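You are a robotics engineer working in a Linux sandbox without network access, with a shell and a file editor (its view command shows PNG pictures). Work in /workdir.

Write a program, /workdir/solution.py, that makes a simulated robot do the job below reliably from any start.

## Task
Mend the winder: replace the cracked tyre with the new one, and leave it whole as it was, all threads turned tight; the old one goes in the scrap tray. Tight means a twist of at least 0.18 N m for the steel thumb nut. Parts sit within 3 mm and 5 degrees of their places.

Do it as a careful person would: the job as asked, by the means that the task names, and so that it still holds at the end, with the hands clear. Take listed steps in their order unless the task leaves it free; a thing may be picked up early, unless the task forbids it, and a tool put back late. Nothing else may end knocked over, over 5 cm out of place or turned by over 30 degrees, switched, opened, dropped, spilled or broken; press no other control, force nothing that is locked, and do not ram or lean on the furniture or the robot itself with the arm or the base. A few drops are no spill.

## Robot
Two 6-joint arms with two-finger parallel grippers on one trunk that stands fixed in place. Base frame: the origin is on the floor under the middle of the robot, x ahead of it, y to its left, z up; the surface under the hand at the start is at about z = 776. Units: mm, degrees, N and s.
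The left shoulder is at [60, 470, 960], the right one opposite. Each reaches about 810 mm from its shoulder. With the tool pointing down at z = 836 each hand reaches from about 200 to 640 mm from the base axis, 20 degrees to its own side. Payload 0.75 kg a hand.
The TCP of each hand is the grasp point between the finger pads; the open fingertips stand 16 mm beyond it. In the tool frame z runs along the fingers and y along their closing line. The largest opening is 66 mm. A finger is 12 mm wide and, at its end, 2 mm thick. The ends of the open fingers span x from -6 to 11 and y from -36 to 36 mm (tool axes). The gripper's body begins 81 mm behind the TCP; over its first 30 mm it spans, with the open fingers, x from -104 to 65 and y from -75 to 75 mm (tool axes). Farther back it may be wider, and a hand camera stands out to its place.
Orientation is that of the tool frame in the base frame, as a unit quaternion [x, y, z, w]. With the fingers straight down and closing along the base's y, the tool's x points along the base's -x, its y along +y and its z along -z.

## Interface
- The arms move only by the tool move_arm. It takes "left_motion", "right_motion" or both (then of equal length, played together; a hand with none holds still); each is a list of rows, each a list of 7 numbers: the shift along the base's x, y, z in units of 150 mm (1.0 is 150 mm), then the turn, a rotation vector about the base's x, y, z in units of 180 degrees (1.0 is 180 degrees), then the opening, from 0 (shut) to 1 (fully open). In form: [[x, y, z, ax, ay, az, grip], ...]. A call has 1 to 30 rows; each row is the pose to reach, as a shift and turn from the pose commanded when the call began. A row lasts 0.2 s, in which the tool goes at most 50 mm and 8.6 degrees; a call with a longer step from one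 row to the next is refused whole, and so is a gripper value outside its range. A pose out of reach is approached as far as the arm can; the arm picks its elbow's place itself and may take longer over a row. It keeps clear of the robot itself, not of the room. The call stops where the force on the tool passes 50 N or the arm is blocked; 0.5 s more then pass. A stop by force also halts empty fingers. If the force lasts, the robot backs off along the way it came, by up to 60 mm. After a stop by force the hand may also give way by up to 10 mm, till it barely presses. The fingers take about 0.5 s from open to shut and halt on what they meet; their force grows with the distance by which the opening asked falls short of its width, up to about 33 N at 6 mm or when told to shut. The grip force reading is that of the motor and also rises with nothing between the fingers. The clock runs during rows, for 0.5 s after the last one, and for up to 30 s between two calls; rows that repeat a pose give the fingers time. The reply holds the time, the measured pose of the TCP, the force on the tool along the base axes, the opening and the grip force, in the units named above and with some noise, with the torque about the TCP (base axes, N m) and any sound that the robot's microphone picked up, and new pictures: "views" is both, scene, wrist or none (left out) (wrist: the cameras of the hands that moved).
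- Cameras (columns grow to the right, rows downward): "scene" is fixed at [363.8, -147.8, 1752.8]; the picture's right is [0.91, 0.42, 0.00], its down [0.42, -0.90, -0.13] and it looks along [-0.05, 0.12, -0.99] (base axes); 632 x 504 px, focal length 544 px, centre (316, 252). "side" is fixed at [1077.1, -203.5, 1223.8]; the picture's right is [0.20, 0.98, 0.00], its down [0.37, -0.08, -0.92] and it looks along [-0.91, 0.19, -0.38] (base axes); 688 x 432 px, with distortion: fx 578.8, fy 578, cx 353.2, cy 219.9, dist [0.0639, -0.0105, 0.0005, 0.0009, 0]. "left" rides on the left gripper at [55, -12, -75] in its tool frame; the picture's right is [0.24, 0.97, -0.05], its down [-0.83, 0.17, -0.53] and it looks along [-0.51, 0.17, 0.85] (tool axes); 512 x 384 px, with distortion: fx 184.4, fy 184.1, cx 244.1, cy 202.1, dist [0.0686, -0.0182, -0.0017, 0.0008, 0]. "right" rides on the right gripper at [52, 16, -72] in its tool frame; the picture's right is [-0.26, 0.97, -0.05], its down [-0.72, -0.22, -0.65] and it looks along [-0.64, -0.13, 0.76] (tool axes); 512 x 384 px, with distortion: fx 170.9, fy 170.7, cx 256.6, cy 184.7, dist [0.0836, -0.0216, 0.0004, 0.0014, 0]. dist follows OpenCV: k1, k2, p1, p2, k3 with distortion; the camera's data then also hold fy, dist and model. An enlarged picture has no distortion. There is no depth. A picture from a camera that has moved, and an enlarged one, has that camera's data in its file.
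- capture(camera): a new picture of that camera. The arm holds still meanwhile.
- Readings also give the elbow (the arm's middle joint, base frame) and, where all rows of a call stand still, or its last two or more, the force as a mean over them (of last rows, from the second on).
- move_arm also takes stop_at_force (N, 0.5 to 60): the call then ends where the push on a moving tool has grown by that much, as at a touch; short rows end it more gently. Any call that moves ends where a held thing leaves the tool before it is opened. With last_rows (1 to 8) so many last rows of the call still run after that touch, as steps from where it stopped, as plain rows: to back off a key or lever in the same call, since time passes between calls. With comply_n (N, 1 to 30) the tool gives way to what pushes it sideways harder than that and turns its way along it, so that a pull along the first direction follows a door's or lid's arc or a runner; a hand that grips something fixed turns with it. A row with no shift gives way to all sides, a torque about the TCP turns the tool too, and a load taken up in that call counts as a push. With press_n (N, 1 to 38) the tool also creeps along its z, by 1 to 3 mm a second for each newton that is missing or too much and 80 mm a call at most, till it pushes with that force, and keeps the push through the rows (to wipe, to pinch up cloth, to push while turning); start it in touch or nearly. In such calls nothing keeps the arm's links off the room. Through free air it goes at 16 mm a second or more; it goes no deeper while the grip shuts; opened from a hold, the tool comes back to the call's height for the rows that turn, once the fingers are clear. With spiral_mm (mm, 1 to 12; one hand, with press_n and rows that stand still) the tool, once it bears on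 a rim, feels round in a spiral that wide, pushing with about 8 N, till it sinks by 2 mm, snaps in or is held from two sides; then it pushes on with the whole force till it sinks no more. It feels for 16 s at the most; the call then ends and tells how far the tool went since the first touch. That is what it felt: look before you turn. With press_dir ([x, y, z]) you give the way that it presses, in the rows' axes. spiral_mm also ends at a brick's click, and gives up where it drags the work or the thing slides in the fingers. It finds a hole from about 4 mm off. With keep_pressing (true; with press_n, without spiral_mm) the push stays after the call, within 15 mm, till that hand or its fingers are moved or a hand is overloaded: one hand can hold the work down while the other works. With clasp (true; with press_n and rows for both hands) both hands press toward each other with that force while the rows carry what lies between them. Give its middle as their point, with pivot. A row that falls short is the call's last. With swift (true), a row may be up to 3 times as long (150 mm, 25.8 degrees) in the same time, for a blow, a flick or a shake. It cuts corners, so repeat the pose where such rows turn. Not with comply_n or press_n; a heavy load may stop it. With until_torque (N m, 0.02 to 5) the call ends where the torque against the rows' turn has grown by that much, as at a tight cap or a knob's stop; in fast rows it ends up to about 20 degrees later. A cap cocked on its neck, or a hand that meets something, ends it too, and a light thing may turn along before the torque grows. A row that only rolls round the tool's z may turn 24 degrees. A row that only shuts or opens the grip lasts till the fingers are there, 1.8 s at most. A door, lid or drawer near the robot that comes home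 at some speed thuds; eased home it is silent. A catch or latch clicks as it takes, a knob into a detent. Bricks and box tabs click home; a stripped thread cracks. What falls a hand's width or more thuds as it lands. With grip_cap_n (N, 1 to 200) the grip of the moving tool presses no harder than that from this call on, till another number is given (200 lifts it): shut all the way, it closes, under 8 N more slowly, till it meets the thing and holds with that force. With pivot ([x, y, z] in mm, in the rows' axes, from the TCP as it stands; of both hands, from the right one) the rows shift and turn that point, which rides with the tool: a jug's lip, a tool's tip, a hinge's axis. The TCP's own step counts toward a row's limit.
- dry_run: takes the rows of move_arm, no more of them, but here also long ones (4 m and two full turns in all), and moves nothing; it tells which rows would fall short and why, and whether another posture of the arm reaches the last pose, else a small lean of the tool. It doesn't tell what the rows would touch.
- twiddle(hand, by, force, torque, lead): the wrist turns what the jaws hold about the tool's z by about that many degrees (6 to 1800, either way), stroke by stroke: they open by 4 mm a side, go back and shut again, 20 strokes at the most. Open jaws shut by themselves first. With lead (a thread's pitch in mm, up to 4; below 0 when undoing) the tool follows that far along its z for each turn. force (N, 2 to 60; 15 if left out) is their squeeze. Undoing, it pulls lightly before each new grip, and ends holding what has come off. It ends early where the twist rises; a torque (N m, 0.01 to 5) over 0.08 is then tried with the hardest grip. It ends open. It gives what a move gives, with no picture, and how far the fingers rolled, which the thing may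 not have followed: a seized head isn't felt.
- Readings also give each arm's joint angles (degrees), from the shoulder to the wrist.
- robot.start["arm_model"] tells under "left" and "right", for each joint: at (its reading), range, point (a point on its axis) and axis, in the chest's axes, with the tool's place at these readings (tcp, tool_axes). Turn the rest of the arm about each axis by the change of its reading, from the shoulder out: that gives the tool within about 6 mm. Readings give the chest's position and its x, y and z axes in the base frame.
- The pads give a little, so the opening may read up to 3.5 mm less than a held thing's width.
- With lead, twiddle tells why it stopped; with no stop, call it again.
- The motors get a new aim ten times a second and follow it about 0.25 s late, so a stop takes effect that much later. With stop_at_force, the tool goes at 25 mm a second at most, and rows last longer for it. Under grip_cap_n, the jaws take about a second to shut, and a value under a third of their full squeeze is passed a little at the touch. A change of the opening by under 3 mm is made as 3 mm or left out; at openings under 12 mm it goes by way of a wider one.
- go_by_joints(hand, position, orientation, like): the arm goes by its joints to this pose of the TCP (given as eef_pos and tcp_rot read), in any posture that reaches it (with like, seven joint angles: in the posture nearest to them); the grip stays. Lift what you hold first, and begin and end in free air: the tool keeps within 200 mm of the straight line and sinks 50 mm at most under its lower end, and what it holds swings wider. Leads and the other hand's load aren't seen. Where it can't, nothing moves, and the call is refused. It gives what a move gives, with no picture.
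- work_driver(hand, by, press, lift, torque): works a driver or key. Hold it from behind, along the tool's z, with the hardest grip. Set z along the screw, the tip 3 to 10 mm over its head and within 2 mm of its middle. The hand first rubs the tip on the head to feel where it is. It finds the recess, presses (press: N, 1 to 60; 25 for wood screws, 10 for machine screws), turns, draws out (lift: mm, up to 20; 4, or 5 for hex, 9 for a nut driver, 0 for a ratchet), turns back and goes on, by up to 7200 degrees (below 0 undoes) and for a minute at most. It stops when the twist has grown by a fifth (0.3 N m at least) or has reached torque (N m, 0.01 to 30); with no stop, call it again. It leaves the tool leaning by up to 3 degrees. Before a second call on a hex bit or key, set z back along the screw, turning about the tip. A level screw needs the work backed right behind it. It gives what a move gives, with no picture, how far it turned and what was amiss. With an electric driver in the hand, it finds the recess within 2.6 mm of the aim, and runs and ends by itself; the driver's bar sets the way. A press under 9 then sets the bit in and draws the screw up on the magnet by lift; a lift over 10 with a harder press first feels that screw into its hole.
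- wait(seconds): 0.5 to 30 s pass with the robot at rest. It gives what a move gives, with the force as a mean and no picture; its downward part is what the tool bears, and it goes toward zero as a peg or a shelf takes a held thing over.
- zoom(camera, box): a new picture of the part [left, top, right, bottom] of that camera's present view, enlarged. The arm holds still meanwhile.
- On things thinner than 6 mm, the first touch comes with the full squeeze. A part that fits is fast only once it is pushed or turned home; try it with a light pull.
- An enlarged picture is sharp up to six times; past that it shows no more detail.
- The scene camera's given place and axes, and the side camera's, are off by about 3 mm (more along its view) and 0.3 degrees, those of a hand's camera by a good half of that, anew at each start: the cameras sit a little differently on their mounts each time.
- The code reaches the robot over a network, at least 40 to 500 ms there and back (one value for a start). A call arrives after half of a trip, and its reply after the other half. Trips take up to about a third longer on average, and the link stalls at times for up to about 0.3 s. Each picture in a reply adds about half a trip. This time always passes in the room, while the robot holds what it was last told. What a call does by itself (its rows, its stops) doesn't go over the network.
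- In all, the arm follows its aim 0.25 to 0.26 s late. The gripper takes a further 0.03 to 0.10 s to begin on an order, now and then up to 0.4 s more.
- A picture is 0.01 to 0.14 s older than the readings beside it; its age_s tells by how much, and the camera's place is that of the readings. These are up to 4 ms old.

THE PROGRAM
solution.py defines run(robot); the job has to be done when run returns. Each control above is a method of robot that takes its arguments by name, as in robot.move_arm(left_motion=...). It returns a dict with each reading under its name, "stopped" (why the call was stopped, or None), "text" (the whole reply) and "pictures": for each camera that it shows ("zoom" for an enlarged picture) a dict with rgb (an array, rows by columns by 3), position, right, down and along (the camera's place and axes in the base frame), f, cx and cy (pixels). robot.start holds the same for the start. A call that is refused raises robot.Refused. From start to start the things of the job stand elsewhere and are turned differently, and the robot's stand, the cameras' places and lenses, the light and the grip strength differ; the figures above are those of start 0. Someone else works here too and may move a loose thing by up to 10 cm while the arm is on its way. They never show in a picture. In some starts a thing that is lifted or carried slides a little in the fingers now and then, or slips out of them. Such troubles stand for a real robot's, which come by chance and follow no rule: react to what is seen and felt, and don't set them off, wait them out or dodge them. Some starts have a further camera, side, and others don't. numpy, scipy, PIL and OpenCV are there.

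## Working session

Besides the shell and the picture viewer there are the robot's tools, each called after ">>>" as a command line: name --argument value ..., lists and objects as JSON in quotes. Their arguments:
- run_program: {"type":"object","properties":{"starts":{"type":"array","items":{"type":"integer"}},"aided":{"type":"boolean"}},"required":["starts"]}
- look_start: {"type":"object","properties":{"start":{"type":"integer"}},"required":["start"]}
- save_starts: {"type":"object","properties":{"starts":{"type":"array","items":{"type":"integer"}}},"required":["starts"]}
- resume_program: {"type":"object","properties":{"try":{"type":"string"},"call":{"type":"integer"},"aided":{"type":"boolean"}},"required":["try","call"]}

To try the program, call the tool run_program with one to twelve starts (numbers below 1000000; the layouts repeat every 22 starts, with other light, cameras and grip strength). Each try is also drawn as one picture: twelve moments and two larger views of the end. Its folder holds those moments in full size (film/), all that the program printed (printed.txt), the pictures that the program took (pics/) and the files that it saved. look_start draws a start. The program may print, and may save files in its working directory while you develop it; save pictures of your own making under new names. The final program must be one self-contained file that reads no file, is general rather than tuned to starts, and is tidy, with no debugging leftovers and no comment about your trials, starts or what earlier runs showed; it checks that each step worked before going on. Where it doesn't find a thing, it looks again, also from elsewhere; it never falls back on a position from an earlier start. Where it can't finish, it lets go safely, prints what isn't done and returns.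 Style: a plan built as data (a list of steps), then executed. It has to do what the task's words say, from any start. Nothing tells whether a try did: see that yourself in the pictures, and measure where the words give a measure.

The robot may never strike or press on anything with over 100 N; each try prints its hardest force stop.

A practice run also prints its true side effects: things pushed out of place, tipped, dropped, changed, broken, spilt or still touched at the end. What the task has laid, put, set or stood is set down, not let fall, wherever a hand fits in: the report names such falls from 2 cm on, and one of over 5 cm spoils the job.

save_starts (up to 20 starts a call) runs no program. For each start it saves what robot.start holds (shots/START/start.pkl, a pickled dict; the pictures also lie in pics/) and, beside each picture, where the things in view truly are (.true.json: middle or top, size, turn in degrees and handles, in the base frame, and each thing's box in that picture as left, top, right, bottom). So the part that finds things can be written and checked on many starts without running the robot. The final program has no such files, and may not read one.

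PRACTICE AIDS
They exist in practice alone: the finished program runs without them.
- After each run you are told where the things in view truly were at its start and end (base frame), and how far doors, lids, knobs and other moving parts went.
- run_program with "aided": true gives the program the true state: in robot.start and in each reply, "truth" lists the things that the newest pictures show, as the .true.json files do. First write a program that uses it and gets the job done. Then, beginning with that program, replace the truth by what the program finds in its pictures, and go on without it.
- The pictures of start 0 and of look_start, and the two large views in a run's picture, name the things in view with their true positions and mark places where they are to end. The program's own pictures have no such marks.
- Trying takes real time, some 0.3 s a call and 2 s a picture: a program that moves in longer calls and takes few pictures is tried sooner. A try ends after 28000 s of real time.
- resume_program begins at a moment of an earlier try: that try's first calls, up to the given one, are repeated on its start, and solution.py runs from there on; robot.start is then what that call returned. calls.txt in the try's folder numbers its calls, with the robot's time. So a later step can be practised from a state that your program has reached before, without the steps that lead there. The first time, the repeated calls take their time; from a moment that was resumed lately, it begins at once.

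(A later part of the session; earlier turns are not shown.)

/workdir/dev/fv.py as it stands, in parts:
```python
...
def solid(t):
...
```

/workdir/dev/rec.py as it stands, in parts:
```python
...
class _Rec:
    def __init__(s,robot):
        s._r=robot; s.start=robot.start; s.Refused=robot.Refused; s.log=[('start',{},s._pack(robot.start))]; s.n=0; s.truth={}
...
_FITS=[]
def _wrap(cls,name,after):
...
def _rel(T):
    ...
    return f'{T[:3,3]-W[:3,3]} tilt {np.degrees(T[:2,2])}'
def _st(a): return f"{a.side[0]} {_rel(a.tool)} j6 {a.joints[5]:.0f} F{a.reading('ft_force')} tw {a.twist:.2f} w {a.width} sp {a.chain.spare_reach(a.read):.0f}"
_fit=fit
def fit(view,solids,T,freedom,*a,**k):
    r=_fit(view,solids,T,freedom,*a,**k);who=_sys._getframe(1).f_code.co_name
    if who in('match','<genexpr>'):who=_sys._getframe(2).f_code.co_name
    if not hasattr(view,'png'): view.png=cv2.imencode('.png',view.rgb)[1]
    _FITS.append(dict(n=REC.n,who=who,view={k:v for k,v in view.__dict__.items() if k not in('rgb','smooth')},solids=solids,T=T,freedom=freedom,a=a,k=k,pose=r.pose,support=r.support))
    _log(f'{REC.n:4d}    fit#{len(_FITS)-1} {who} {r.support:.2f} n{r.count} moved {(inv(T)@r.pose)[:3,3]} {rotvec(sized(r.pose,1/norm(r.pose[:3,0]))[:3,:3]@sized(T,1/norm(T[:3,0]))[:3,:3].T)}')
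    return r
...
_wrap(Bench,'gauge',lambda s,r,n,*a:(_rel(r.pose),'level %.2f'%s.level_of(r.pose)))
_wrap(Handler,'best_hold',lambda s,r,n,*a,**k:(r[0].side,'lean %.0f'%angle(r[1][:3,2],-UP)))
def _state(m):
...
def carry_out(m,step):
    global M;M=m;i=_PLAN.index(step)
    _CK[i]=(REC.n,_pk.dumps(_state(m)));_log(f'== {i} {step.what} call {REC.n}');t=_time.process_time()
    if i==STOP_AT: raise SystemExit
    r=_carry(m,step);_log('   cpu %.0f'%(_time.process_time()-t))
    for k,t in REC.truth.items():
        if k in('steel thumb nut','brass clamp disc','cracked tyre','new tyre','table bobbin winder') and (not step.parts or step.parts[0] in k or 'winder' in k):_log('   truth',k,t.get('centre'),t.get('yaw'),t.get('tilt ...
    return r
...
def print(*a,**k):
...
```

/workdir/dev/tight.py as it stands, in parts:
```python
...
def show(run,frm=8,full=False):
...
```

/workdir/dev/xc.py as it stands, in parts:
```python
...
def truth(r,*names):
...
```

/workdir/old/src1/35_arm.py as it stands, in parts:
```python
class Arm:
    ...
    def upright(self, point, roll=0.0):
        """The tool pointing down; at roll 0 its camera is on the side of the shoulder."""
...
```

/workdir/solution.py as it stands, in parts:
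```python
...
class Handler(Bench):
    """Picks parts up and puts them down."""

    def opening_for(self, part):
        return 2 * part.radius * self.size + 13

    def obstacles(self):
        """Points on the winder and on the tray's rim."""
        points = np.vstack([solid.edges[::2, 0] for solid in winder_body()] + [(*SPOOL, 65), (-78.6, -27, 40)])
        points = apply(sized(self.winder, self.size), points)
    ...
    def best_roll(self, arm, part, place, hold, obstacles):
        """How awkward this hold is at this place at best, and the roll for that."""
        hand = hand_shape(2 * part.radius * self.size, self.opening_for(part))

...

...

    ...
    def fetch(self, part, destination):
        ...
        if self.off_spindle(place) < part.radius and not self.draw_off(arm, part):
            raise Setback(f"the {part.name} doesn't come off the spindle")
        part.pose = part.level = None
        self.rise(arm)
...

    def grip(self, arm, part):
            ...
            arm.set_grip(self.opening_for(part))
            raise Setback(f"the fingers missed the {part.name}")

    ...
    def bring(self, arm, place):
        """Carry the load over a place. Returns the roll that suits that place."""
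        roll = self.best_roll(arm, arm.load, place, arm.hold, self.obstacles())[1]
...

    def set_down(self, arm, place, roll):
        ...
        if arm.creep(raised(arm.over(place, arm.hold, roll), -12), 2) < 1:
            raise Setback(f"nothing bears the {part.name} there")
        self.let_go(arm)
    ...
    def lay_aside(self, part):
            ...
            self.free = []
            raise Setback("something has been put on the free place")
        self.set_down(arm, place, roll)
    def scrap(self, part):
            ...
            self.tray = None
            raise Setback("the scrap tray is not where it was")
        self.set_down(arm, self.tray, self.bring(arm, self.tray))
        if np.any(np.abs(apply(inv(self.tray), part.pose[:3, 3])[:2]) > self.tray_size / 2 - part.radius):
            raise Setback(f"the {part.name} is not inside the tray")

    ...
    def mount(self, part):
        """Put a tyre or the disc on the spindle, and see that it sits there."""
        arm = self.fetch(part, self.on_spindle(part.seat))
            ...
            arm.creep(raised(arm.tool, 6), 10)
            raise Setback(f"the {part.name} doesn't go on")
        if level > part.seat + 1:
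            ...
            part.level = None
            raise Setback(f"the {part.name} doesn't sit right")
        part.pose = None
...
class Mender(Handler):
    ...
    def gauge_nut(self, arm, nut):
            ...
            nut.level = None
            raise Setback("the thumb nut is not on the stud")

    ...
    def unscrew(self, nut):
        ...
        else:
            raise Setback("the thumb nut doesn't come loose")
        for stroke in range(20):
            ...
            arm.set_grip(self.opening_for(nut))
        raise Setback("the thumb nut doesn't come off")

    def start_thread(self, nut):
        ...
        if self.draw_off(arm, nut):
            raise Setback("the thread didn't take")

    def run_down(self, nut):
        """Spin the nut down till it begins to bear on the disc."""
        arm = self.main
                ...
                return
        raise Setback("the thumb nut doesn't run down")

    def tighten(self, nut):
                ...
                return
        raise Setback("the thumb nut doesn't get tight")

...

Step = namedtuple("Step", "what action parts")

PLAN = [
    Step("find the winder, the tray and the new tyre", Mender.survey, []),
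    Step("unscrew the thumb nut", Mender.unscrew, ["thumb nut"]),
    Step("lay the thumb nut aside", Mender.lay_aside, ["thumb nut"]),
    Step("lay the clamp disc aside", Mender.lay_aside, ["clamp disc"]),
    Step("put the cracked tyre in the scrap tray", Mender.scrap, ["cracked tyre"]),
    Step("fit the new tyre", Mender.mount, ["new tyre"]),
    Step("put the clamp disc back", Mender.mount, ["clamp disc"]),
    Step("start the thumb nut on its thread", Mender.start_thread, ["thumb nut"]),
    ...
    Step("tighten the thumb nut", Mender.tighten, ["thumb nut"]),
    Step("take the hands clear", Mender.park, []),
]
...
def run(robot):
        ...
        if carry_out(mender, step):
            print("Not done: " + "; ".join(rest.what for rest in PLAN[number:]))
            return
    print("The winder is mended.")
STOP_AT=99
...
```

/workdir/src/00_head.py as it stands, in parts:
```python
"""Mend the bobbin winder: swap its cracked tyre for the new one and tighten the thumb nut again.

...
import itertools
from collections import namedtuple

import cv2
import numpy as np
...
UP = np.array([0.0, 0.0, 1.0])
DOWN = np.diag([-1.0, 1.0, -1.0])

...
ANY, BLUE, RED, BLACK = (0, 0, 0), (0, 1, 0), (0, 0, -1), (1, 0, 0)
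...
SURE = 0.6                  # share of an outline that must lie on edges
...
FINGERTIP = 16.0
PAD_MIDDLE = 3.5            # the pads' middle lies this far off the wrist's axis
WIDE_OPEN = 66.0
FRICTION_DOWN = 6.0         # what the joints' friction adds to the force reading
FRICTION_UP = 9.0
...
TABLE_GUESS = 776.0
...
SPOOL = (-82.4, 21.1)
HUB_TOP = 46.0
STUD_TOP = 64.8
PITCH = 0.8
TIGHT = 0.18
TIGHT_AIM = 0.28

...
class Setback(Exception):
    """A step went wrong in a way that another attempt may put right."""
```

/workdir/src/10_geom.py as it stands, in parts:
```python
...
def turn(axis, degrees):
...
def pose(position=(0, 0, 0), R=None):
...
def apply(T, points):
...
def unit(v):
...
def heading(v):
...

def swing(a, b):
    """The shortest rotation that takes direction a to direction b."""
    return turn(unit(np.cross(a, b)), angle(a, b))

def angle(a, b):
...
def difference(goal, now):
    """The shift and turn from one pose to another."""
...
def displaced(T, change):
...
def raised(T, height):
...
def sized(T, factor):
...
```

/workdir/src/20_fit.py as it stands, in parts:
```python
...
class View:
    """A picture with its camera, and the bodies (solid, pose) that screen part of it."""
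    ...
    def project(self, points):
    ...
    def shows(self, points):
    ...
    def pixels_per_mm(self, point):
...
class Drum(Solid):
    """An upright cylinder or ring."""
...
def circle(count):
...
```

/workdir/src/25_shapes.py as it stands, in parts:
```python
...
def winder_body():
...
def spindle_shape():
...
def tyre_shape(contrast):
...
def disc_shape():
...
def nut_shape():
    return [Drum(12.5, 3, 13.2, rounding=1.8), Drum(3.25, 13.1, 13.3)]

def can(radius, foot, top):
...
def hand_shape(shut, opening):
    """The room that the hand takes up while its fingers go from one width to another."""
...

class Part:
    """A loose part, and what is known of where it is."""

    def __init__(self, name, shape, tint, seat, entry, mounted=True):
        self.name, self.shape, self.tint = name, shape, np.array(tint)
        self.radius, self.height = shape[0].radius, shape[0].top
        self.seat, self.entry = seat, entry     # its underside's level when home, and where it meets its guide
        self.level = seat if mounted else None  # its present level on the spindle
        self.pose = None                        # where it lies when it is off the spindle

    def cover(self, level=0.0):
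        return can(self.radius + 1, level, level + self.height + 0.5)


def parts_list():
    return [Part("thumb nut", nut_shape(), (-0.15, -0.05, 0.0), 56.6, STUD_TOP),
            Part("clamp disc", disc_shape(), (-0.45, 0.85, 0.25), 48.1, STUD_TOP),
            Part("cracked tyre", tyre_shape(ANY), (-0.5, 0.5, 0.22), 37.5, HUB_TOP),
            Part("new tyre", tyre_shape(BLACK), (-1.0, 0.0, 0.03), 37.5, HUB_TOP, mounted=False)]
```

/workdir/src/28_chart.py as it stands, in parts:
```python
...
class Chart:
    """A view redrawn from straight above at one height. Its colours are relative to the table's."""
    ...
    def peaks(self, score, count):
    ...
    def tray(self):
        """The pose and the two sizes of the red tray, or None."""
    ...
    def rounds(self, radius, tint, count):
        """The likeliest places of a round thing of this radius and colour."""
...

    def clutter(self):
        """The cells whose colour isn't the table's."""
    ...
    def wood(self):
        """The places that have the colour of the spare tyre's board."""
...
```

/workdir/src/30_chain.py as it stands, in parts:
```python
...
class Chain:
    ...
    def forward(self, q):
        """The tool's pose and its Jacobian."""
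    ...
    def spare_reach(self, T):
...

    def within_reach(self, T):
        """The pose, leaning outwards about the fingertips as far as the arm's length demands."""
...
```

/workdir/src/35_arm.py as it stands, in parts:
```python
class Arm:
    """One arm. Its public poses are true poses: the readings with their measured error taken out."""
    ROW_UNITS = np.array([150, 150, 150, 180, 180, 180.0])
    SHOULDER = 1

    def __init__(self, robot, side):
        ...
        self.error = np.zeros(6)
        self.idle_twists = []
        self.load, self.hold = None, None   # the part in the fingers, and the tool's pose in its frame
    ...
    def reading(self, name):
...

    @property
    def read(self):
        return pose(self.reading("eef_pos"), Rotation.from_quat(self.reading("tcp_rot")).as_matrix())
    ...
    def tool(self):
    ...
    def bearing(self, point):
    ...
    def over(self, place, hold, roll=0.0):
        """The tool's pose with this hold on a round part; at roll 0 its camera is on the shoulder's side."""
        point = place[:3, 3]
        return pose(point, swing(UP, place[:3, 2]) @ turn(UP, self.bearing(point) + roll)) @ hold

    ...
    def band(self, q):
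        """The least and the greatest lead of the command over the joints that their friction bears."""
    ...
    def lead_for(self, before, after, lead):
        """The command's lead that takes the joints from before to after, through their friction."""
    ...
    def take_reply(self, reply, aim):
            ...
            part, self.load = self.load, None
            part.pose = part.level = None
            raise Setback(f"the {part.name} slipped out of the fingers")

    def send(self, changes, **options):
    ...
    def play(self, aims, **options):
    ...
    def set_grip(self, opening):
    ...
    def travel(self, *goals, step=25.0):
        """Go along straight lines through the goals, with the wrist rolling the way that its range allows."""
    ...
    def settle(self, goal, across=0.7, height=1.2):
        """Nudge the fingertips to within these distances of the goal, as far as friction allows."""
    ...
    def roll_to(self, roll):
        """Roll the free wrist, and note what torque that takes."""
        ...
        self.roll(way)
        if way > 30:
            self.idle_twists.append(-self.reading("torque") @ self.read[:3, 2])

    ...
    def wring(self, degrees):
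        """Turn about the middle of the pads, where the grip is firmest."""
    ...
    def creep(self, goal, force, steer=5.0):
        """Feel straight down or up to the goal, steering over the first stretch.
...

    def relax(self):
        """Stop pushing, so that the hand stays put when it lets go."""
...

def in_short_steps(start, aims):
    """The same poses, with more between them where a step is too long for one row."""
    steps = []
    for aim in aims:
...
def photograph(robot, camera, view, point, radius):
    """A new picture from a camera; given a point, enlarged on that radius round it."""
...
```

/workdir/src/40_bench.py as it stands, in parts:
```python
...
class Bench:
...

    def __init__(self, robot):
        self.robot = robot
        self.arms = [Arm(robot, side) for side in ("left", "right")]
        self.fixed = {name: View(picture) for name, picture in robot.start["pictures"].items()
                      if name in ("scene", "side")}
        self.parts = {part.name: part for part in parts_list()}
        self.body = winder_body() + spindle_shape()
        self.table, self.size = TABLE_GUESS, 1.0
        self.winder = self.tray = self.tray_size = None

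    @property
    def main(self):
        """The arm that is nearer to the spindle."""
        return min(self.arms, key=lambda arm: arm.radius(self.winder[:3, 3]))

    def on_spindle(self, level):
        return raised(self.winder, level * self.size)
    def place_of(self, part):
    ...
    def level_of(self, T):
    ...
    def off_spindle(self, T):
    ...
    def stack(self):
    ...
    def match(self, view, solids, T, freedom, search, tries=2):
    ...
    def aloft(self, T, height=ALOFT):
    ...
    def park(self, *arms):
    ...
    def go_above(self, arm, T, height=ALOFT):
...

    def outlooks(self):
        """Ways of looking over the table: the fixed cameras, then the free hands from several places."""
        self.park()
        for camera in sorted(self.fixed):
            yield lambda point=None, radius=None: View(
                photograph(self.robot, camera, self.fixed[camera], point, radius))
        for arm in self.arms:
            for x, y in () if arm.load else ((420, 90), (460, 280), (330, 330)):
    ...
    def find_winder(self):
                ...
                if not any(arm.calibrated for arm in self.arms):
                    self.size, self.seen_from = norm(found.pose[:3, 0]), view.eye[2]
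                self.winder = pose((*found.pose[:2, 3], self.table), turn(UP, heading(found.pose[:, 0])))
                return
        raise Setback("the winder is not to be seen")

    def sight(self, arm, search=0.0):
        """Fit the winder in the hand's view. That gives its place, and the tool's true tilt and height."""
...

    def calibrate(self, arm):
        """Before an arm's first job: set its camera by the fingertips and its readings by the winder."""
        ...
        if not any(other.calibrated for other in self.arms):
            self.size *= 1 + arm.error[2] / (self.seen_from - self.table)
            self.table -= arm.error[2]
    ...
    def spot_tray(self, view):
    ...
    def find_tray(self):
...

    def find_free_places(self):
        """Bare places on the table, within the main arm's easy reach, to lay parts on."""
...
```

```bash
cd /workdir && cp -r src old/src2 && python3 - <<'E'
def sub(f,a,b):
    s=open(f).read(); assert a in s,(f,a); open(f,'w').write(s.replace(a,b))
def cut(f,a,b,new):
    s=open(f).read(); i=s.index(a); j=s.index(b,i) if b else len(s); open(f,'w').write(s[:i]+new+s[j:])

f='src/00_head.py'
sub(f,'from collections import namedtuple\n','from collections import namedtuple\nfrom contextlib import suppress\n')
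sub(f,'DOWN = np.diag','LEFT = np.array([0.0, 1.0, 0.0])\nDOWN = np.diag')
sub(f,'WIDE_OPEN = 66.0\n','ON_AXIS = 1.0               # the least offset at which they still hold a part\nWIDE_OPEN = 66.0\nLEANS = range(-36, 45, 4)   # at these the hand\'s body stays clear of the table\n')
sub(f,'TIGHT_AIM = 0.28','TIGHT_AIM = 0.33')

f='src/25_shapes.py'
sub(f,'Drum(3.25, 13.1, 13.3)]','Drum(3.25, 13.1, 13.3), Drum(7, 0, 3, bore=3.25, creases=True)]')
cut(f,'class Part:',None,'''class Part:
    """A loose part, and what is known of where it is. It is gripped by the first drum of its shape."""

    def __init__(self, name, shape, tint, seat, entry, mounted=True):
        rim = shape[0]
        self.name, self.shape, self.tint = name, shape, np.array(tint)
        self.radius, self.height, self.thickness = rim.radius, rim.top, rim.top - rim.foot
        self.middle = UP * (rim.top + rim.foot) / 2
        self.reversible = len(shape) == 1
        self.seat, self.entry = seat, entry     # its underside's level when home, and where it meets its guide
        self.level = seat if mounted else None  # its present level on the spindle
        self.pose = None                        # where it lies when it is off the spindle

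    def cover(self, level=0.0):
        return can(self.radius + 1, level, level + self.height + 0.5)

    def rise(self, R):
        """How high its middle is over its lowest point when it is turned so."""
        return max(drum.radius * norm(R[:2, 2]) + (self.middle[2] - z) * R[2, 2]
                   for drum in self.shape for z in (drum.foot, drum.top))

    def centred(self, point, R):
        return pose(point, R) @ pose(-self.middle)

    def ways_to_lie(self):
        tilts = (0, 30, 60, 90) if self.reversible else (0, 35, 65, 90, 115, 145, 180)
        return [turn(axis, tilt) for tilt in tilts for axis in circle(int(1 + 11 * np.sin(np.radians(tilt))))]


def parts_list():
    return [Part("thumb nut", nut_shape(), (-0.15, -0.05, 0.0), 56.1, STUD_TOP),
            Part("clamp disc", disc_shape(), (-0.45, 0.85, 0.25), 47.9, STUD_TOP),
            Part("cracked tyre", tyre_shape(ANY), (-0.5, 0.5, 0.22), 37.3, HUB_TOP),
            Part("new tyre", tyre_shape(BLACK), (-1.0, 0.0, 0.03), 37.3, HUB_TOP, mounted=False)]
''')

f='src/28_chart.py'
sub(f,'    def clutter(self):','''    def news(self, earlier, radius, count):
        """The likeliest places of a thing of this radius that an earlier chart doesn't show."""
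        bounds = [limit(earlier.colour, (3, 3, 1)) for limit in (ndimage.minimum_filter, ndimage.maximum_filter)]
        change = norm((self.colour - np.clip(self.colour, *bounds)) / (0.15, 0.15, 0.1), axis=2)
        score = cv2.GaussianBlur(np.minimum(change, 1) ** 2 * self.seen, (0, 0), 0.55 * radius / self.CELL)
        return self.peaks(score - 0.15, count)

    def clutter(self):''')

f='src/30_chain.py'
sub(f,'    def within_reach(self, T):','''    def wrist_angles(self, T):
        """Roughly how far this pose twists the forearm, bends the wrist and rolls it."""
        way = apply(T, (0, 0, -self.hand)) - self.shoulder
        level = unit((-way[1], way[0], 0))
        forearm = turn(level, np.degrees(np.arccos(min(norm(way) / self.stretch, 1)))) @ way
        hinge = np.cross(forearm, T[:3, 2])
        return angle(level, hinge), angle(forearm, T[:3, 2]), angle(hinge, T[:3, 1])

    def within_reach(self, T):''')

f='src/35_arm.py'
sub(f,'    SHOULDER = 1\n','    STIFFNESS = np.array([1.25, 3.0, 3.5, 0.3, 0.6, 0.2])   # N m for each degree that a command leads\n    SHOULDER = 1\n')
cut(f,'    @property\n    def twist','    @property\n    def tool','''    def twist(self, sense=1):
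        """The torque against a clockwise roll, or the other way, beyond the wrist's own friction."""
        return -sense * self.reading("torque") @ self.read[:3, 2] - np.mean(self.idle_twists)

''')
sub(f,'self.idle_twists = []','self.idle_twists = [0.04]')
sub(f,'''        return pose(point, swing(UP, place[:3, 2]) @ turn(UP, self.bearing(point) + roll)) @ hold''',
'''        return pose(point, turn(UP, self.bearing(point) + roll + 90 - heading(hold[:, 1]))) @ hold''')
sub(f,'with this hold on a round part;','with this hold on an upright part;')
sub(f,'''            part.pose = part.level = None
            raise''','''            part.pose = part.level = None
            self.set_grip(part.radius)
            raise''')
sub(f,'''        if way > 30:
            self.idle_twists.append(-self.reading("torque") @ self.read[:3, 2])''','''        if abs(way) > 30:
            self.idle_twists.append(-np.sign(way) * self.reading("torque") @ self.read[:3, 2])''')
cut(f,'    def relax(self):','\n\ndef in_short','''    def bear(self, force):
        """Bear down with this force, and push no other way."""
        q = self.joints
        levers = np.degrees(self.chain.forward(q)[1][2]) / 1000
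        lead = self.lead_for(q, q - levers * (force > 0), self.band(q).mean(0)) - force * levers / self.STIFFNESS
        way = difference(self.chain.forward(q + lead)[0], self.aim)
        self.play([displaced(self.aim, way * share) for share in (0.5, 0.8, 1.0)])
''')

f='src/40_bench.py'
cut(f,'    def __init__','    def on_spindle','''    def __init__(self, robot):
        self.robot = robot
        self.arms = [Arm(robot, side) for side in ("left", "right")]
        self.main = None                    # the arm that is nearer to the spindle
        self.fixed = {name: View(picture) for name, picture in robot.start["pictures"].items()
                      if name in ("scene", "side")}
        self.parts = {part.name: part for part in parts_list()}
        self.nut = self.parts["thumb nut"]
        self.body = winder_body() + spindle_shape()
        self.table, self.size, self.eye_height = TABLE_GUESS, 1.0, None
        self.winder = self.tray = self.tray_size = None
        self.bare = None                    # rows of x, y and the room round that place

''')
sub(f,'''        self.park()
        for camera in sorted(self.fixed):
            yield lambda point=None, radius=None: View(
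                photograph(self.robot, camera, self.fixed[camera], point, radius))
''','''        self.park()
        for camera in sorted(self.fixed):
            yield partial(self.look, camera)
''')
sub(f,'    def outlooks(self):','''    def look(self, camera, point=None, radius=None):
        return View(photograph(self.robot, camera, self.fixed[camera], point, radius))

    def outlooks(self):''')
sub('src/00_head.py','from contextlib import suppress\n','from contextlib import suppress\nfrom functools import partial\n')
sub(f,'self.size, self.seen_from = norm(found.pose[:3, 0]), view.eye[2]','self.size, self.eye_height = norm(found.pose[:3, 0]), view.eye[2] - self.table')
sub(f,'(self.seen_from - self.table)','self.eye_height')
sub(f,'''heading(found.pose[:, 0])))
                return''','''heading(found.pose[:, 0])))
                self.main = min(self.arms, key=lambda arm: arm.radius(self.winder[:3, 3]))
                return''')
sub(f,'    def calibrate(self, arm):','''    def visit(self, arm, hold, roll):
        """Go over the spindle, wherever it has got to."""
        for _ in range(3):
            expected = self.winder
            self.go_above(arm, arm.over(expected, hold, roll))
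            self.sight(arm, search=15)
            if self.off_spindle(expected) < 15:
                return
        raise Setback("the winder doesn't stay put")

    def calibrate(self, arm):''')
cut(f,'    def find_free_places',None,'''    def find_bare_places(self):
        """Chart the bare places on the table that the main arm reaches with ease."""
        for look in self.outlooks():
            chart = Chart(look(), self.table)
            room = chart.room(self.winder[:3, 3])
            usable = (room > 32) & (np.abs(self.main.radius(chart.points) - 430) < 150)
            if usable.sum() > 200:
                self.bare = np.c_[chart.points[usable, :2], room[usable]]
                return
        raise Setback("there is no bare place on the table")

    def free_place(self, arm):
        """The best place for this arm to lay a part on: roomy, near the winder and within reach."""
        if self.bare is None:
            self.find_bare_places()
        points, room = self.bare[:, :2], self.bare[:, 2]
        for part in self.parts.values():
            if part.pose is not None:
                room = np.minimum(room, norm(points - part.pose[:2, 3], axis=1) - part.radius)
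        stretch = sum(np.maximum(user.radius(points) - 535, 0) for user in (arm, self.main))
        merit = np.minimum(room, 55) - 0.12 * norm(points - self.winder[:2, 3], axis=1) - 0.3 * stretch
        best = np.argmax(merit - 1000 * (room < 30))
        if room[best] < 30:
            self.bare = None
            raise Setback("there is no free place on the table")
        return pose((*points[best], self.table))

    # The parts

    def resting_point(self, eye, point, part):
        """Where the middle of a part that is seen towards this point would be: over the winder or the table."""
        plate, motor = self.body[:2]
        top = max([37.5] + [other.level + other.height for other in self.stack()])
        floors = [(top, -18, 18)] + [(block.high[2], block.low[:2], block.high[:2]) for block in (motor, plate)]
        for level, low, high in floors + [(3, -np.inf, np.inf)]:
            z = self.table + (level + part.middle[2]) * self.size
            middle = eye + (point - eye) * (eye[2] - z) / (eye[2] - point[2])
            local = apply(inv(sized(self.winder, self.size)), middle)[:2]
            if np.all((low < local) & (local < high)):
                return middle

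    def recognise(self, view, part, guess, search):
        """The part's pose in this view, if it is near the guess. A wide search tries all ways that it may lie."""
        guesses = [guess]
        if search > 10:
            guesses += [part.centred(apply(guess, part.middle), R) for R in part.ways_to_lie()]
        freedom = (10, 10, 10, 12, 12, 0)
        fits = sorted((self.match(view, part.shape, T, freedom, search, 1) for T in guesses), key=lambda f: -f.support)
        fits += [self.match(view, part.shape, f.pose, freedom, 5) for f in fits[:3]]
        found = max(fits, key=lambda f: f.support * (f.count > 40))
        if found.support < SURE or found.count <= 40:
            return None
        if part.reversible and found.pose[2, 2] < 0:
            return part.centred(apply(found.pose, part.middle), found.pose[:3, :3] @ DOWN)
        return found.pose

    def is_known(self, view, point):
        """Whether another part or the spool stands where this view shows the point."""
        known = [apply(self.place_of(part), part.middle) for part in self.parts.values() if part.pose is not None]
        known.append(apply(sized(self.winder, self.size), (*SPOOL, 45)))
        return any(norm(view.project(point) - view.project(other)) < 14 * view.pixels_per_mm(other) for other in known)

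    def seek(self, look, part):
        """Look for a part in all that one camera shows."""
        view, height, radius = look(), self.table + part.height, part.radius * self.size
        chart = Chart(view, height)
        points = chart.rounds(radius, part.tint, 3)
        for earlier in self.fixed.values():
            if norm(earlier.eye - view.eye) < 1:
                points = chart.news(Chart(earlier, height), radius, 8) + points
        for point in points:
            middle = self.resting_point(view.eye, point, part)
            if not self.is_known(view, middle):
                place = self.recognise(look(middle, 55), part, part.centred(middle, np.eye(3)), 15)
                if place is not None and not self.is_known(view, apply(place, part.middle)):
                    part.pose = place
                    return True
        return False

    def find(self, part):
        part.pose = None
        if not any(self.seek(look, part) for look in self.outlooks()):
            raise Setback(f"the {part.name} is not to be seen")

    def locate(self, arm, part, search):
        """Measure a part's pose with the hand that hovers over it."""
        expected = apply(self.place_of(part), part.middle)
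        if part.level is None:
            part.pose = self.recognise(arm.look(expected, part.radius + 15 + search), part, part.pose, search)
        else:
            self.sight(arm, search)
        place = self.place_of(part)
        if place is None or norm((apply(place, part.middle) - expected)[:2]) > search + 8:
            raise Setback(f"the {part.name} is not where it was")

    def gauge(self, arm, part, play):
        """The fit of the topmost part on the spindle, which has this much play there."""
        guess = self.place_of(part)
        stud = can(3, 0, max(STUD_TOP - part.level, 1))
        view = arm.look(apply(guess, part.middle), part.radius + 18)
        return self.match(view, part.shape + [stud], guess, (play, play, 5, 3 * play, 3 * play, 0), 4, 1)

    def inspect_load(self, arm):
        """Measure how the part sits in the fingers now. Returns its pose."""
        part, guess = arm.load, arm.tool @ inv(arm.hold)
        guess = guess @ pose(R=turn(UP, heading(arm.hold[:, 1]) - 90))
        view = arm.look(apply(guess, part.middle), part.radius + 18)
        found = self.match(view, part.shape, guess, (4, 1, 4, 2, 6, 0), 6)
        if found.support > SURE - 0.1:
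            arm.hold = inv(found.pose) @ arm.tool
        return arm.tool @ inv(arm.hold)

    def load_level(self, arm):
        self.sight(arm)
        return self.level_of(self.inspect_load(arm))
''')
E
cat > src/50_job.py <<'E'


# ---------------------------------------------------------------- choosing grasps

Grasp = namedtuple("Grasp", "arm roll lean")


def lean_of(hold):
    return np.degrees(np.arctan2(-hold[2, 0], -hold[2, 2]))


def tilt_left(hold):
    """How far a part that is held so stays tilted when the hand leans as far as it may to right it."""
    return lean_of(hold) - np.clip(lean_of(hold), LEANS[0] - 2, LEANS[-1] + 2)


def eased(part, hold):
    """The tool's pose over the place where it lays a part down, as near upright as the hold allows."""
    R = turn(hold[:3, 1], tilt_left(hold))
    return part.centred(part.rise(R) * UP, R) @ hold


class Planner(Bench):
    """Chooses which arm takes a part, and how. Leaning the hand lengthens its reach and rights tilted parts."""

    def opening_for(self, part):
        return 2 * part.radius * self.size + 13

    def obstacles(self, part):
        """Points on the winder, on the tray's rim and on the parts other than this one."""
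        points = np.vstack([solid.edges[::2, 0] for solid in self.body] + [(*SPOOL, 65), (-78.6, -27, 40)])
        groups = [apply(sized(self.winder, self.size), points)]
        groups += [apply(sized(self.place_of(other), self.size), other.shape[0].edges[::3, 0])
                   for other in self.parts.values() if other is not part and self.place_of(other) is not None]
        if self.tray is not None:
            rim = circle(80)[:, :2]
            rim = rim / np.abs(rim).max(1, keepdims=True) * (self.tray_size / 2 - 3)
            groups.append(apply(self.tray, np.c_[rim, np.full(len(rim), 20)]))
        return np.vstack(groups)

    def judge(self, part, more_obstacles=()):
        """A function that tells how awkward a pose of the tool is for an arm that handles this part."""
        hand = hand_shape(2 * part.radius * self.size, self.opening_for(part))
        obstacles = np.vstack([self.obstacles(part), *more_obstacles])

        def awkwardness(arm, T):
            spare = arm.chain.spare_reach(T)
            if spare < -10:
                return HOPELESS - spare
            twist, bend, roll = arm.chain.wrist_angles(T)
            if twist > 70 or not 18 < bend < 118 or roll > 163:
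                return HOPELESS
            points = apply(inv(T), obstacles)
            cramp = sum(max(1 - hull.distance(points) / wish, 0) ** 2 for hull, wish in zip(hand, (6, 6, 14, 14)))
            return 40 * cramp + 12 * (max(30 - spare, 0) / 20) ** 2 + 40 * max(7 - spare, 0) + roll / 45

        return awkwardness

    def grasp_pose(self, part, grasp, offset=None):
        """The tool's pose for gripping a part across its rim, where it lies now."""
        place = self.place_of(part)
        middle, axis = apply(place, part.middle), place[:3, 2]
        R = turn(UP, grasp.arm.bearing(middle) + grasp.roll) @ turn(LEFT, -grasp.lean) @ DOWN
        R = swing(R[:, 1], R[:, 1] - axis * (axis @ R[:, 1])) @ R
        if offset is None:
            offset = ON_AXIS if part is self.nut and axis @ R[:, 2] < -0.99 else PAD_MIDDLE
        depth = min(part.thickness / 2 - 1, (part.rise(place) - 1.2 - 5 * abs(R[2, 0])) / -R[2, 2])
        return pose(middle, R) @ pose((-offset, 0, depth - FINGERTIP))

    def best_roll(self, arm, place, hold, awkwardness):
        """How awkward this hold is at this place at best, and the roll for that."""
        return min((awkwardness(arm, arm.over(place, hold, roll)), roll) for roll in ROLLS)

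    def best_grasp(self, part, destination, arms, awkwardness):
        """The grasp that suits both the part's place and its destination, and leaves it most nearly upright."""
        @lru_cache(maxsize=None)
        def delivery(arm, lean):
            hold = pose(part.middle, turn(LEFT, -lean) @ DOWN) @ pose((-PAD_MIDDLE, 0, 2 - FINGERTIP))
            trouble = self.best_roll(arm, destination, eased(part, hold), awkwardness)[0]
            if tilt_left(hold) or part is self.nut and (lean or arm is not self.main):
                trouble = DETOUR
            return min(trouble, DETOUR) + abs(tilt_left(hold)) + abs(lean) / 3

        def effort(grasp):
            T = self.grasp_pose(part, grasp)
            lean = 4 * round(lean_of(inv(self.place_of(part)) @ T) / 4)
            return awkwardness(grasp.arm, T) + 60 * abs(T[2, 1]) + 900 * T[2, 1] ** 2 + delivery(grasp.arm, lean)

        best = min(itertools.starmap(Grasp, itertools.product(arms, ROLLS, LEANS)), key=effort)
        if effort(best) > HOPELESS / 2:
            if part.level is None:
                part.pose = None
            raise Setback(f"no hand gets at the {part.name}")
        return best


# ---------------------------------------------------------------- handling parts

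class Handler(Planner):
    """Picks parts up and puts them down."""

    def grip(self, arm, part):
        arm.set_grip(0)
        if abs(arm.width + 1 - 2 * part.radius * self.size) > 3.5:
            arm.set_grip(self.opening_for(part))
            raise Setback(f"the fingers missed the {part.name}")

    def release(self, arm, part):
        if arm.load:
            part.pose, arm.load = arm.tool @ inv(arm.hold), None
        arm.bear(0)
        arm.set_grip(self.opening_for(part))

    def board_beside(self, arm, part):
        """Points on the spare tyre's board, if the part lies against it rather than on it."""
        if part.level is not None or self.level_of(part.pose) > 5.5 and angle(part.pose[:3, 2], UP) < 6:
            return []
        board = Chart(arm.look(), self.table + 8).wood()
        distance = norm(board[:, :2] - part.pose[:2, 3], axis=1) - part.radius * self.size
        near = board[(distance > 4) & (distance < 30)]
        return near if len(near) > 200 else []

    def pick_up(self, part, destination):
        """Get a part into the hand that can best take it to the destination. Returns that arm."""
        for arm in self.arms:
            if arm.load is part:
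                return arm
        if self.place_of(part) is None:
            self.find(part)
        grasp = self.best_grasp(part, destination, self.arms, self.judge(part))
        arm = grasp.arm
        self.calibrate(arm)
        self.rise(arm)
        arm.opening = self.opening_for(part)
        self.go_above(arm, self.grasp_pose(part, grasp))
        self.locate(arm, part, 22)
        grasp = self.best_grasp(part, destination, [arm], self.judge(part, self.board_beside(arm, part)))
        clear = part.rise(self.place_of(part)) + 10
        arm.travel(self.aloft(self.grasp_pose(part, grasp)))
        arm.travel(raised(self.grasp_pose(part, grasp), clear + 6), step=8)
        self.locate(arm, part, 8)
        arm.settle(raised(self.grasp_pose(part, grasp), clear), 1.0, 3.0)
        self.locate(arm, part, 8)
        arm.travel(raised(self.grasp_pose(part, grasp), 2), step=4)
        arm.settle(self.grasp_pose(part, grasp))
        self.grip(arm, part)
        if not self.lift(arm, part):
            raise Setback(f"the {part.name} doesn't come off the spindle")
        return arm

    def lift(self, arm, part):
        """Lift the gripped part. If it stays fast on the spindle, let go of it and return False."""
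        place = self.place_of(part)
        level = self.level_of(place)
        arm.load, arm.hold = part, inv(place) @ arm.tool
        part.pose = part.level = None
        if self.off_spindle(place) < part.radius:
            for height in (3.5, 4.5):
                before = level
                arm.creep(raised(arm.tool, height), 6)
                level = self.load_level(arm)
                if level < before + height / 2:
                    arm.bear(3)
                    self.release(arm, part)
                    part.pose, part.level = None, self.level_of(place)
                    return False
            arm.creep(raised(arm.tool, max(part.entry + 2 - level, 0)), 12, steer=30)
        self.rise(arm)
        return True

    def bring(self, arm, place):
        """Carry the load over a place. Returns the roll that suits that place."""
        hold = eased(arm.load, arm.hold)
        roll = self.best_roll(arm, place, hold, self.judge(arm.load))[1]
        self.go_above(arm, arm.over(place, hold, roll))
        return roll

    def set_down(self, arm, place, roll):
        """Lower the load till the surface bears it, let go, and see how it lies."""
        part = arm.load
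        arm.travel(arm.over(raised(place, 28), eased(part, arm.hold), roll), step=10)
        self.inspect_load(arm)
        goal = arm.over(place, eased(part, arm.hold), roll)
        arm.travel(raised(goal, 9), step=5)
        if arm.creep(raised(goal, -12), 2) < 1:
            self.bare = self.tray = None
            raise Setback(f"nothing bears the {part.name} there")
        self.release(arm, part)
        arm.travel(raised(arm.tool, 40), step=5)
        self.locate(arm, part, 22 if tilt_left(arm.hold) else 8)

    def put_by(self, arm):
        """Lay the load on a free place of the table."""
        part, place = arm.load, self.free_place(arm)
        roll = self.bring(arm, place)
        view = arm.look()
        view.screens.append((can(part.radius + 5, -8, part.height + 4), arm.tool @ inv(arm.hold)))
        chart = Chart(view, self.table)
        if np.sum(norm(chart.points[chart.clutter()] - place[:3, 3], axis=1) < part.radius + 8) > 40:
            self.bare = None
            raise Setback("something has been put on the free place")
        self.set_down(arm, place, roll)

    def fetch(self, part, destination):
        """Pick a part up, and lay it by for a better grasp till it can be delivered. Returns arm and roll."""
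        for _ in range(5):
            arm = self.pick_up(part, destination)
            trouble, roll = self.best_roll(arm, destination, arm.hold, self.judge(part))
            askew = part is self.nut and (arm is not self.main or abs(lean_of(arm.hold)) > 5)
            if trouble < DETOUR and not tilt_left(arm.hold) and not askew:
                return arm, roll
            self.put_by(arm)
        raise Setback(f"no grasp of the {part.name} will do")

    def lay_aside(self, part):
        self.put_by(self.pick_up(part, self.free_place(self.main)))

    def in_tray(self, part):
        return np.all(np.abs(apply(inv(self.tray), part.pose[:3, 3])) < (*(self.tray_size / 2 - 18), 25))

    def scrap(self, part):
        if self.tray is None:
            self.find_tray()
        arm, expected = self.fetch(part, self.tray)[0], self.tray
        self.bring(arm, expected)
        if not self.spot_tray(arm.look()) or norm((self.tray - expected)[:2, 3]) > 25:
            self.tray = None
            raise Setback("the scrap tray is not where it was")
        self.set_down(arm, self.tray, self.bring(arm, self.tray))
        if not self.in_tray(part):
            raise Setback(f"the {part.name} is not inside the tray")

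    def offer(self, arm, roll):
        """Line the load up with the spindle and lower it over its guide, feeling about if it catches."""
        part = arm.load
        self.visit(arm, arm.hold, roll)
        self.inspect_load(arm)
        for level in sorted({STUD_TOP + 8, part.entry + 8}, reverse=True):
            goal = arm.over(self.on_spindle(level), arm.hold, roll)
            arm.travel(goal, step=5)
            arm.settle(goal, 1.5, 3.0)
            self.sight(arm)
        for aside in np.vstack([np.zeros((2, 3)), circle(5)]):
            for height, across in ((3, 0.8), (2.5, 0.4)):
                self.load_level(arm)
                arm.settle(arm.over(pose(aside) @ self.on_spindle(part.entry + height), arm.hold, roll), across)
            arm.creep(arm.over(pose(aside) @ self.on_spindle(part.seat - 4), arm.hold, roll), 3)
            level = self.load_level(arm)
            if level < part.entry - 1.8 and self.off_spindle(arm.tool @ inv(arm.hold)) < 2.5:
                return level
            arm.creep(raised(arm.tool, part.entry + 5 - level), 10)
        self.put_by(arm)
        raise Setback(f"the {part.name} doesn't go on")

    def mount(self, part):
        """Put a tyre or the disc on the spindle, and see that it sits there."""
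        arm, roll = self.fetch(part, self.on_spindle(part.seat))
        level = self.offer(arm, roll)
        if level > part.seat + 1:
            arm.creep(raised(arm.tool, part.seat - level - 2), 16)
        self.release(arm, part)
        arm.travel(raised(arm.tool, part.height + 6), step=4)
        part.pose, part.level = None, part.seat
        self.sight(arm)
        found = self.gauge(arm, part, 1.0)
        if (found.support < SURE - 0.1 or abs(self.level_of(found.pose) - part.seat) > 2
                or self.off_spindle(found.pose) > 2.2 or angle(found.pose[:3, 2], UP) > 4):
            part.level = None
            raise Setback(f"the {part.name} doesn't sit right")


# ---------------------------------------------------------------- the repair

class Mender(Handler):
    """Works the thumb nut, always bearing down on it so that the light winder stays put.

    A nut that runs freely is spun in long strokes on the wrist's axis. There it is near the edge
    of the pads, so a tight nut is wrung in short strokes from their middle instead.
    """
    SPIN, WRING = 160, 40                   # half the length of a stroke
    SPIN_PRESS, WRING_PRESS = 4.0, 9.0

    def survey(self):
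        self.park()
        self.fixed = {camera: self.look(camera) for camera in self.fixed}
        self.find_winder()
        self.find_tray()
        self.find(self.parts["new tyre"])
        self.find_bare_places()

    def gauge_nut(self, arm):
        found = self.gauge(arm, self.nut, 0.25)
        self.nut.pose, self.nut.level = None, self.level_of(found.pose)
        if found.support < SURE - 0.12:
            self.nut.level = None
            raise Setback("the thumb nut is not on the stud")

    def reach_nut(self):
        """Bring the main arm's open fingers down round the nut, unless they are there. Returns that arm."""
        arm = self.main
        if norm((arm.tool - self.place_of(self.nut))[:3, 3]) > 25:
            self.calibrate(arm)
            arm.opening = self.opening_for(self.nut)
            self.visit(arm, pose(R=DOWN), 0)
            self.gauge_nut(arm)
            goal = self.grasp_pose(self.nut, Grasp(arm, 0, 0))
            arm.settle(raised(goal, 16), 1.5, 3.0)
            arm.travel(raised(goal, 2), step=4)
        return arm

    def take_nut(self, arm, roll, offset, press):
        """With the open fingers round the nut, roll to the start of a stroke, grip and bear down."""
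        if arm.opening < self.opening_for(self.nut):
            self.release(arm, self.nut)
        arm.roll_to(roll)
        self.sight(arm)
        self.gauge_nut(arm)
        arm.settle(self.grasp_pose(self.nut, Grasp(arm, roll, 0), offset), 0.6, 1.3)
        self.grip(arm, self.nut)
        arm.bear(press)

    def loosen(self):
        arm = self.reach_nut()
        for _ in range(8):
            self.take_nut(arm, -self.WRING, PAD_MIDDLE, self.WRING_PRESS)
            twists = []
            for _ in range(4):
                arm.wring(-self.WRING / 2)
                twists.append(arm.twist(-1))
            self.release(arm, self.nut)
            if np.mean(twists[1:]) < TIGHT / 2:
                return
        raise Setback("the thumb nut doesn't come loose")

    def unscrew(self):
        """Turn the nut off the stud, trying it with a light pull once it may be free. It ends in the hand."""
        nut, arm = self.nut, self.main
        if nut.level is None:
            return
        self.loosen()
        for _ in range(20):
            self.take_nut(arm, -self.SPIN, ON_AXIS, self.SPIN_PRESS)
            nut.level -= PITCH * arm.roll(-2 * self.SPIN) / 360
            if nut.level < nut.seat + 3:
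                self.release(arm, nut)
            else:
                arm.bear(0)
                if self.lift(arm, nut):
                    return
        raise Setback("the thumb nut doesn't come off")

    def start_thread(self):
        """Set the nut on the stud and give it its first turn."""
        arm = self.fetch(self.nut, self.on_spindle(self.nut.seat))[0]
        self.offer(arm, self.SPIN)
        arm.bear(self.SPIN_PRESS)
        turned = arm.roll(2 * self.SPIN, step=12, until_torque=0.15)
        if arm.reply["stopped"]:
            arm.roll(-turned)
            raise Setback("the thumb nut binds")
        level = self.load_level(arm)
        if level > self.nut.entry - 1.8 or self.off_spindle(arm.tool @ inv(arm.hold)) > 2:
            raise Setback("the thread didn't take")
        self.release(arm, self.nut)
        self.nut.pose, self.nut.level = None, level

    def screw_on(self):
        """Spin the nut down till it begins to bear on the disc."""
        nut = self.nut
        if nut.level is None:
            self.start_thread()
        arm = self.reach_nut()
        for _ in range(14):
            self.take_nut(arm, self.SPIN, ON_AXIS, self.SPIN_PRESS)
            near = nut.level < nut.seat + 2
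            nut.level -= PITCH * arm.roll(2 * self.SPIN, step=11 if near else 22, until_torque=0.09) / 360
            seated = near and arm.reply["stopped"]
            self.release(arm, nut)
            if seated:
                return
        self.unscrew()
        raise Setback("the thumb nut doesn't run down")

    def tighten(self):
        """Wring the nut in small steps till its twist is well beyond tight; single readings are noisy."""
        if self.nut.level is None:
            self.screw_on()
        arm, twists = self.reach_nut(), [0.0] * 4
        for _ in range(12):
            self.take_nut(arm, self.WRING, PAD_MIDDLE, self.WRING_PRESS)
            floor = arm.tool[2, 3] - 2
            for _ in range(2 * self.WRING // 5):
                arm.wring(5)
                twists.append(arm.twist())
                if np.mean(twists[-4:]) > TIGHT_AIM or arm.tool[2, 3] < floor:
                    break
            self.release(arm, self.nut)
            if np.mean(twists[-4:]) > TIGHT_AIM:
                print(f"The thumb nut holds {np.mean(twists[-4:]):.2f} N m.")
                return
        raise Setback("the thumb nut doesn't get tight")

    def review(self):
        """See that the nut is down on the stack and that the cracked tyre still lies in the tray."""
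        self.visit(self.main, pose(R=DOWN), 0)
        self.gauge_nut(self.main)
        if abs(self.nut.level - self.nut.seat) > 2:
            raise Setback("the thumb nut stands proud")
        cracked = self.parts["cracked tyre"]
        self.find_tray()
        self.find(cracked)
        if not self.in_tray(cracked):
            self.scrap(cracked)

    def withdraw(self):
        """Lay down what the hands hold, open them and take them clear."""
        for arm in self.arms:
            if arm.load:
                self.put_by(arm)
            elif arm.opening == 0:
                self.release(arm, self.nut)
        self.park()


# ---------------------------------------------------------------- the plan

Step = namedtuple("Step", "what action parts")

PLAN = [
    Step("find the winder, the tray and the new tyre", Mender.survey, []),
    Step("unscrew the thumb nut", Mender.unscrew, []),
    Step("lay the thumb nut aside", Mender.lay_aside, ["thumb nut"]),
    Step("lay the clamp disc aside", Mender.lay_aside, ["clamp disc"]),
    Step("put the cracked tyre in the scrap tray", Mender.scrap, ["cracked tyre"]),
    Step("fit the new tyre", Mender.mount, ["new tyre"]),
    Step("put the clamp disc back", Mender.mount, ["clamp disc"]),
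    Step("screw the thumb nut on", Mender.screw_on, []),
    Step("tighten the thumb nut", Mender.tighten, []),
    Step("look the work over", Mender.review, []),
    Step("take the hands clear", Mender.withdraw, []),
]
ATTEMPTS = 8


def carry_out(mender, step):
    """Try a step a few times over. Returns whether it has worked."""
    for attempt in range(ATTEMPTS):
        try:
            if attempt and mender.winder is None:
                mender.find_winder()
            step.action(mender, *(mender.parts[name] for name in step.parts))
            return True
        except (Setback, mender.robot.Refused) as setback:
            print(f"{step.what}: {setback}")
    return False


def run(robot):
    mender = Mender(robot)
    for number, step in enumerate(PLAN):
        if not carry_out(mender, step):
            carry_out(mender, PLAN[-1])
            print("Not done: " + "; ".join(rest.what for rest in PLAN[number:-1] or [step]))
            return
    print("The winder is mended.")
E
python3 - <<'E'
def sub(f,a,b):
    s=open(f).read(); assert a in s,(f,a); open(f,'w').write(s.replace(a,b))
f='/workdir/src/00_head.py'
sub(f,'from contextlib import suppress\nfrom functools import partial','from functools import lru_cache, partial')
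sub(f,'FRICTION_DOWN =','ROLLS = range(-160, 161, 8)\nDETOUR = 150.0              # awkwardness at which a part is rather laid by and taken anew\nHOPELESS = 1600.0\nFRICTION_DOWN =')
f='/workdir/src/10_geom.py'
sub(f,'def swing(a, b):','''def cross(a, b):
    return np.array([a[1] * b[2] - a[2] * b[1], a[2] * b[0] - a[0] * b[2], a[0] * b[1] - a[1] * b[0]])


def swing(a, b):''')
sub(f,'np.cross(a, b)','cross(a, b)')
sub('/workdir/src/30_chain.py','np.cross(forearm','cross(forearm')
f='/workdir/dev/rec.py'
sub(f,'a.twist:.2f','a.twist():.2f')
sub(f,"_wrap(Handler,'best_hold',lambda s,r,n,*a,**k:(r[0].side,'lean %.0f'%angle(r[1][:3,2],-UP)))","""_wrap(Planner,'best_grasp',lambda s,r,n,p,*a,**k:(r[0].side,r[1:],p.name,_rel(s.place_of(p)),'%.0f'%angle(s.place_of(p)[:3,2],UP),_tr(p.name)))
_wrap(Arm,'bear',lambda s,r,n,f:(f,_st(s)))
_wrap(Bench,'recognise',lambda s,r,n,v,p,*a:(p.name,None if r is None else (apply(r,p.middle),'%.0f'%angle(r[:3,2],UP)),_tr(p.name)))
def _tr(name): return [('TRUE',t.get('centre'),t.get('tilt')) for k,t in REC.truth.items() if name in k]""")
sub(f,"    if who in('match','<genexpr>'):who=_sys._getframe(2).f_code.co_name\n","    for d in(2,3,4):\n        if who in('match','<genexpr>','<listcomp>'):who=_sys._getframe(d).f_code.co_name\n    if who=='recognise' and _FITS and _FITS[-1]['n']==REC.n and _FITS[-1]['support']>=r.support-.02:return r\n")
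E
sed -i 's/^TIGHT_AIM = .*/TIGHT_AIM = 0.33/' src/00_head.py
cat > dev/x_strip.py <<'E'
TIGHT_AIM=0.9
ATTEMPTS=4
_t=Mender.tighten
def _tighten(self):
    arm=self.reach_nut()
    for k in range(4):
        self.take_nut(arm,self.WRING,PAD_MIDDLE,self.WRING_PRESS)
        for _ in range(16):arm.wring(5)
        self.release(arm,self.nut)
PLAN[8]=_PLAN[8]=PLAN[8]._replace(action=_tighten)
E
EXTRA=dev/x_strip.py ./build.sh
```

```text
(no output)
```

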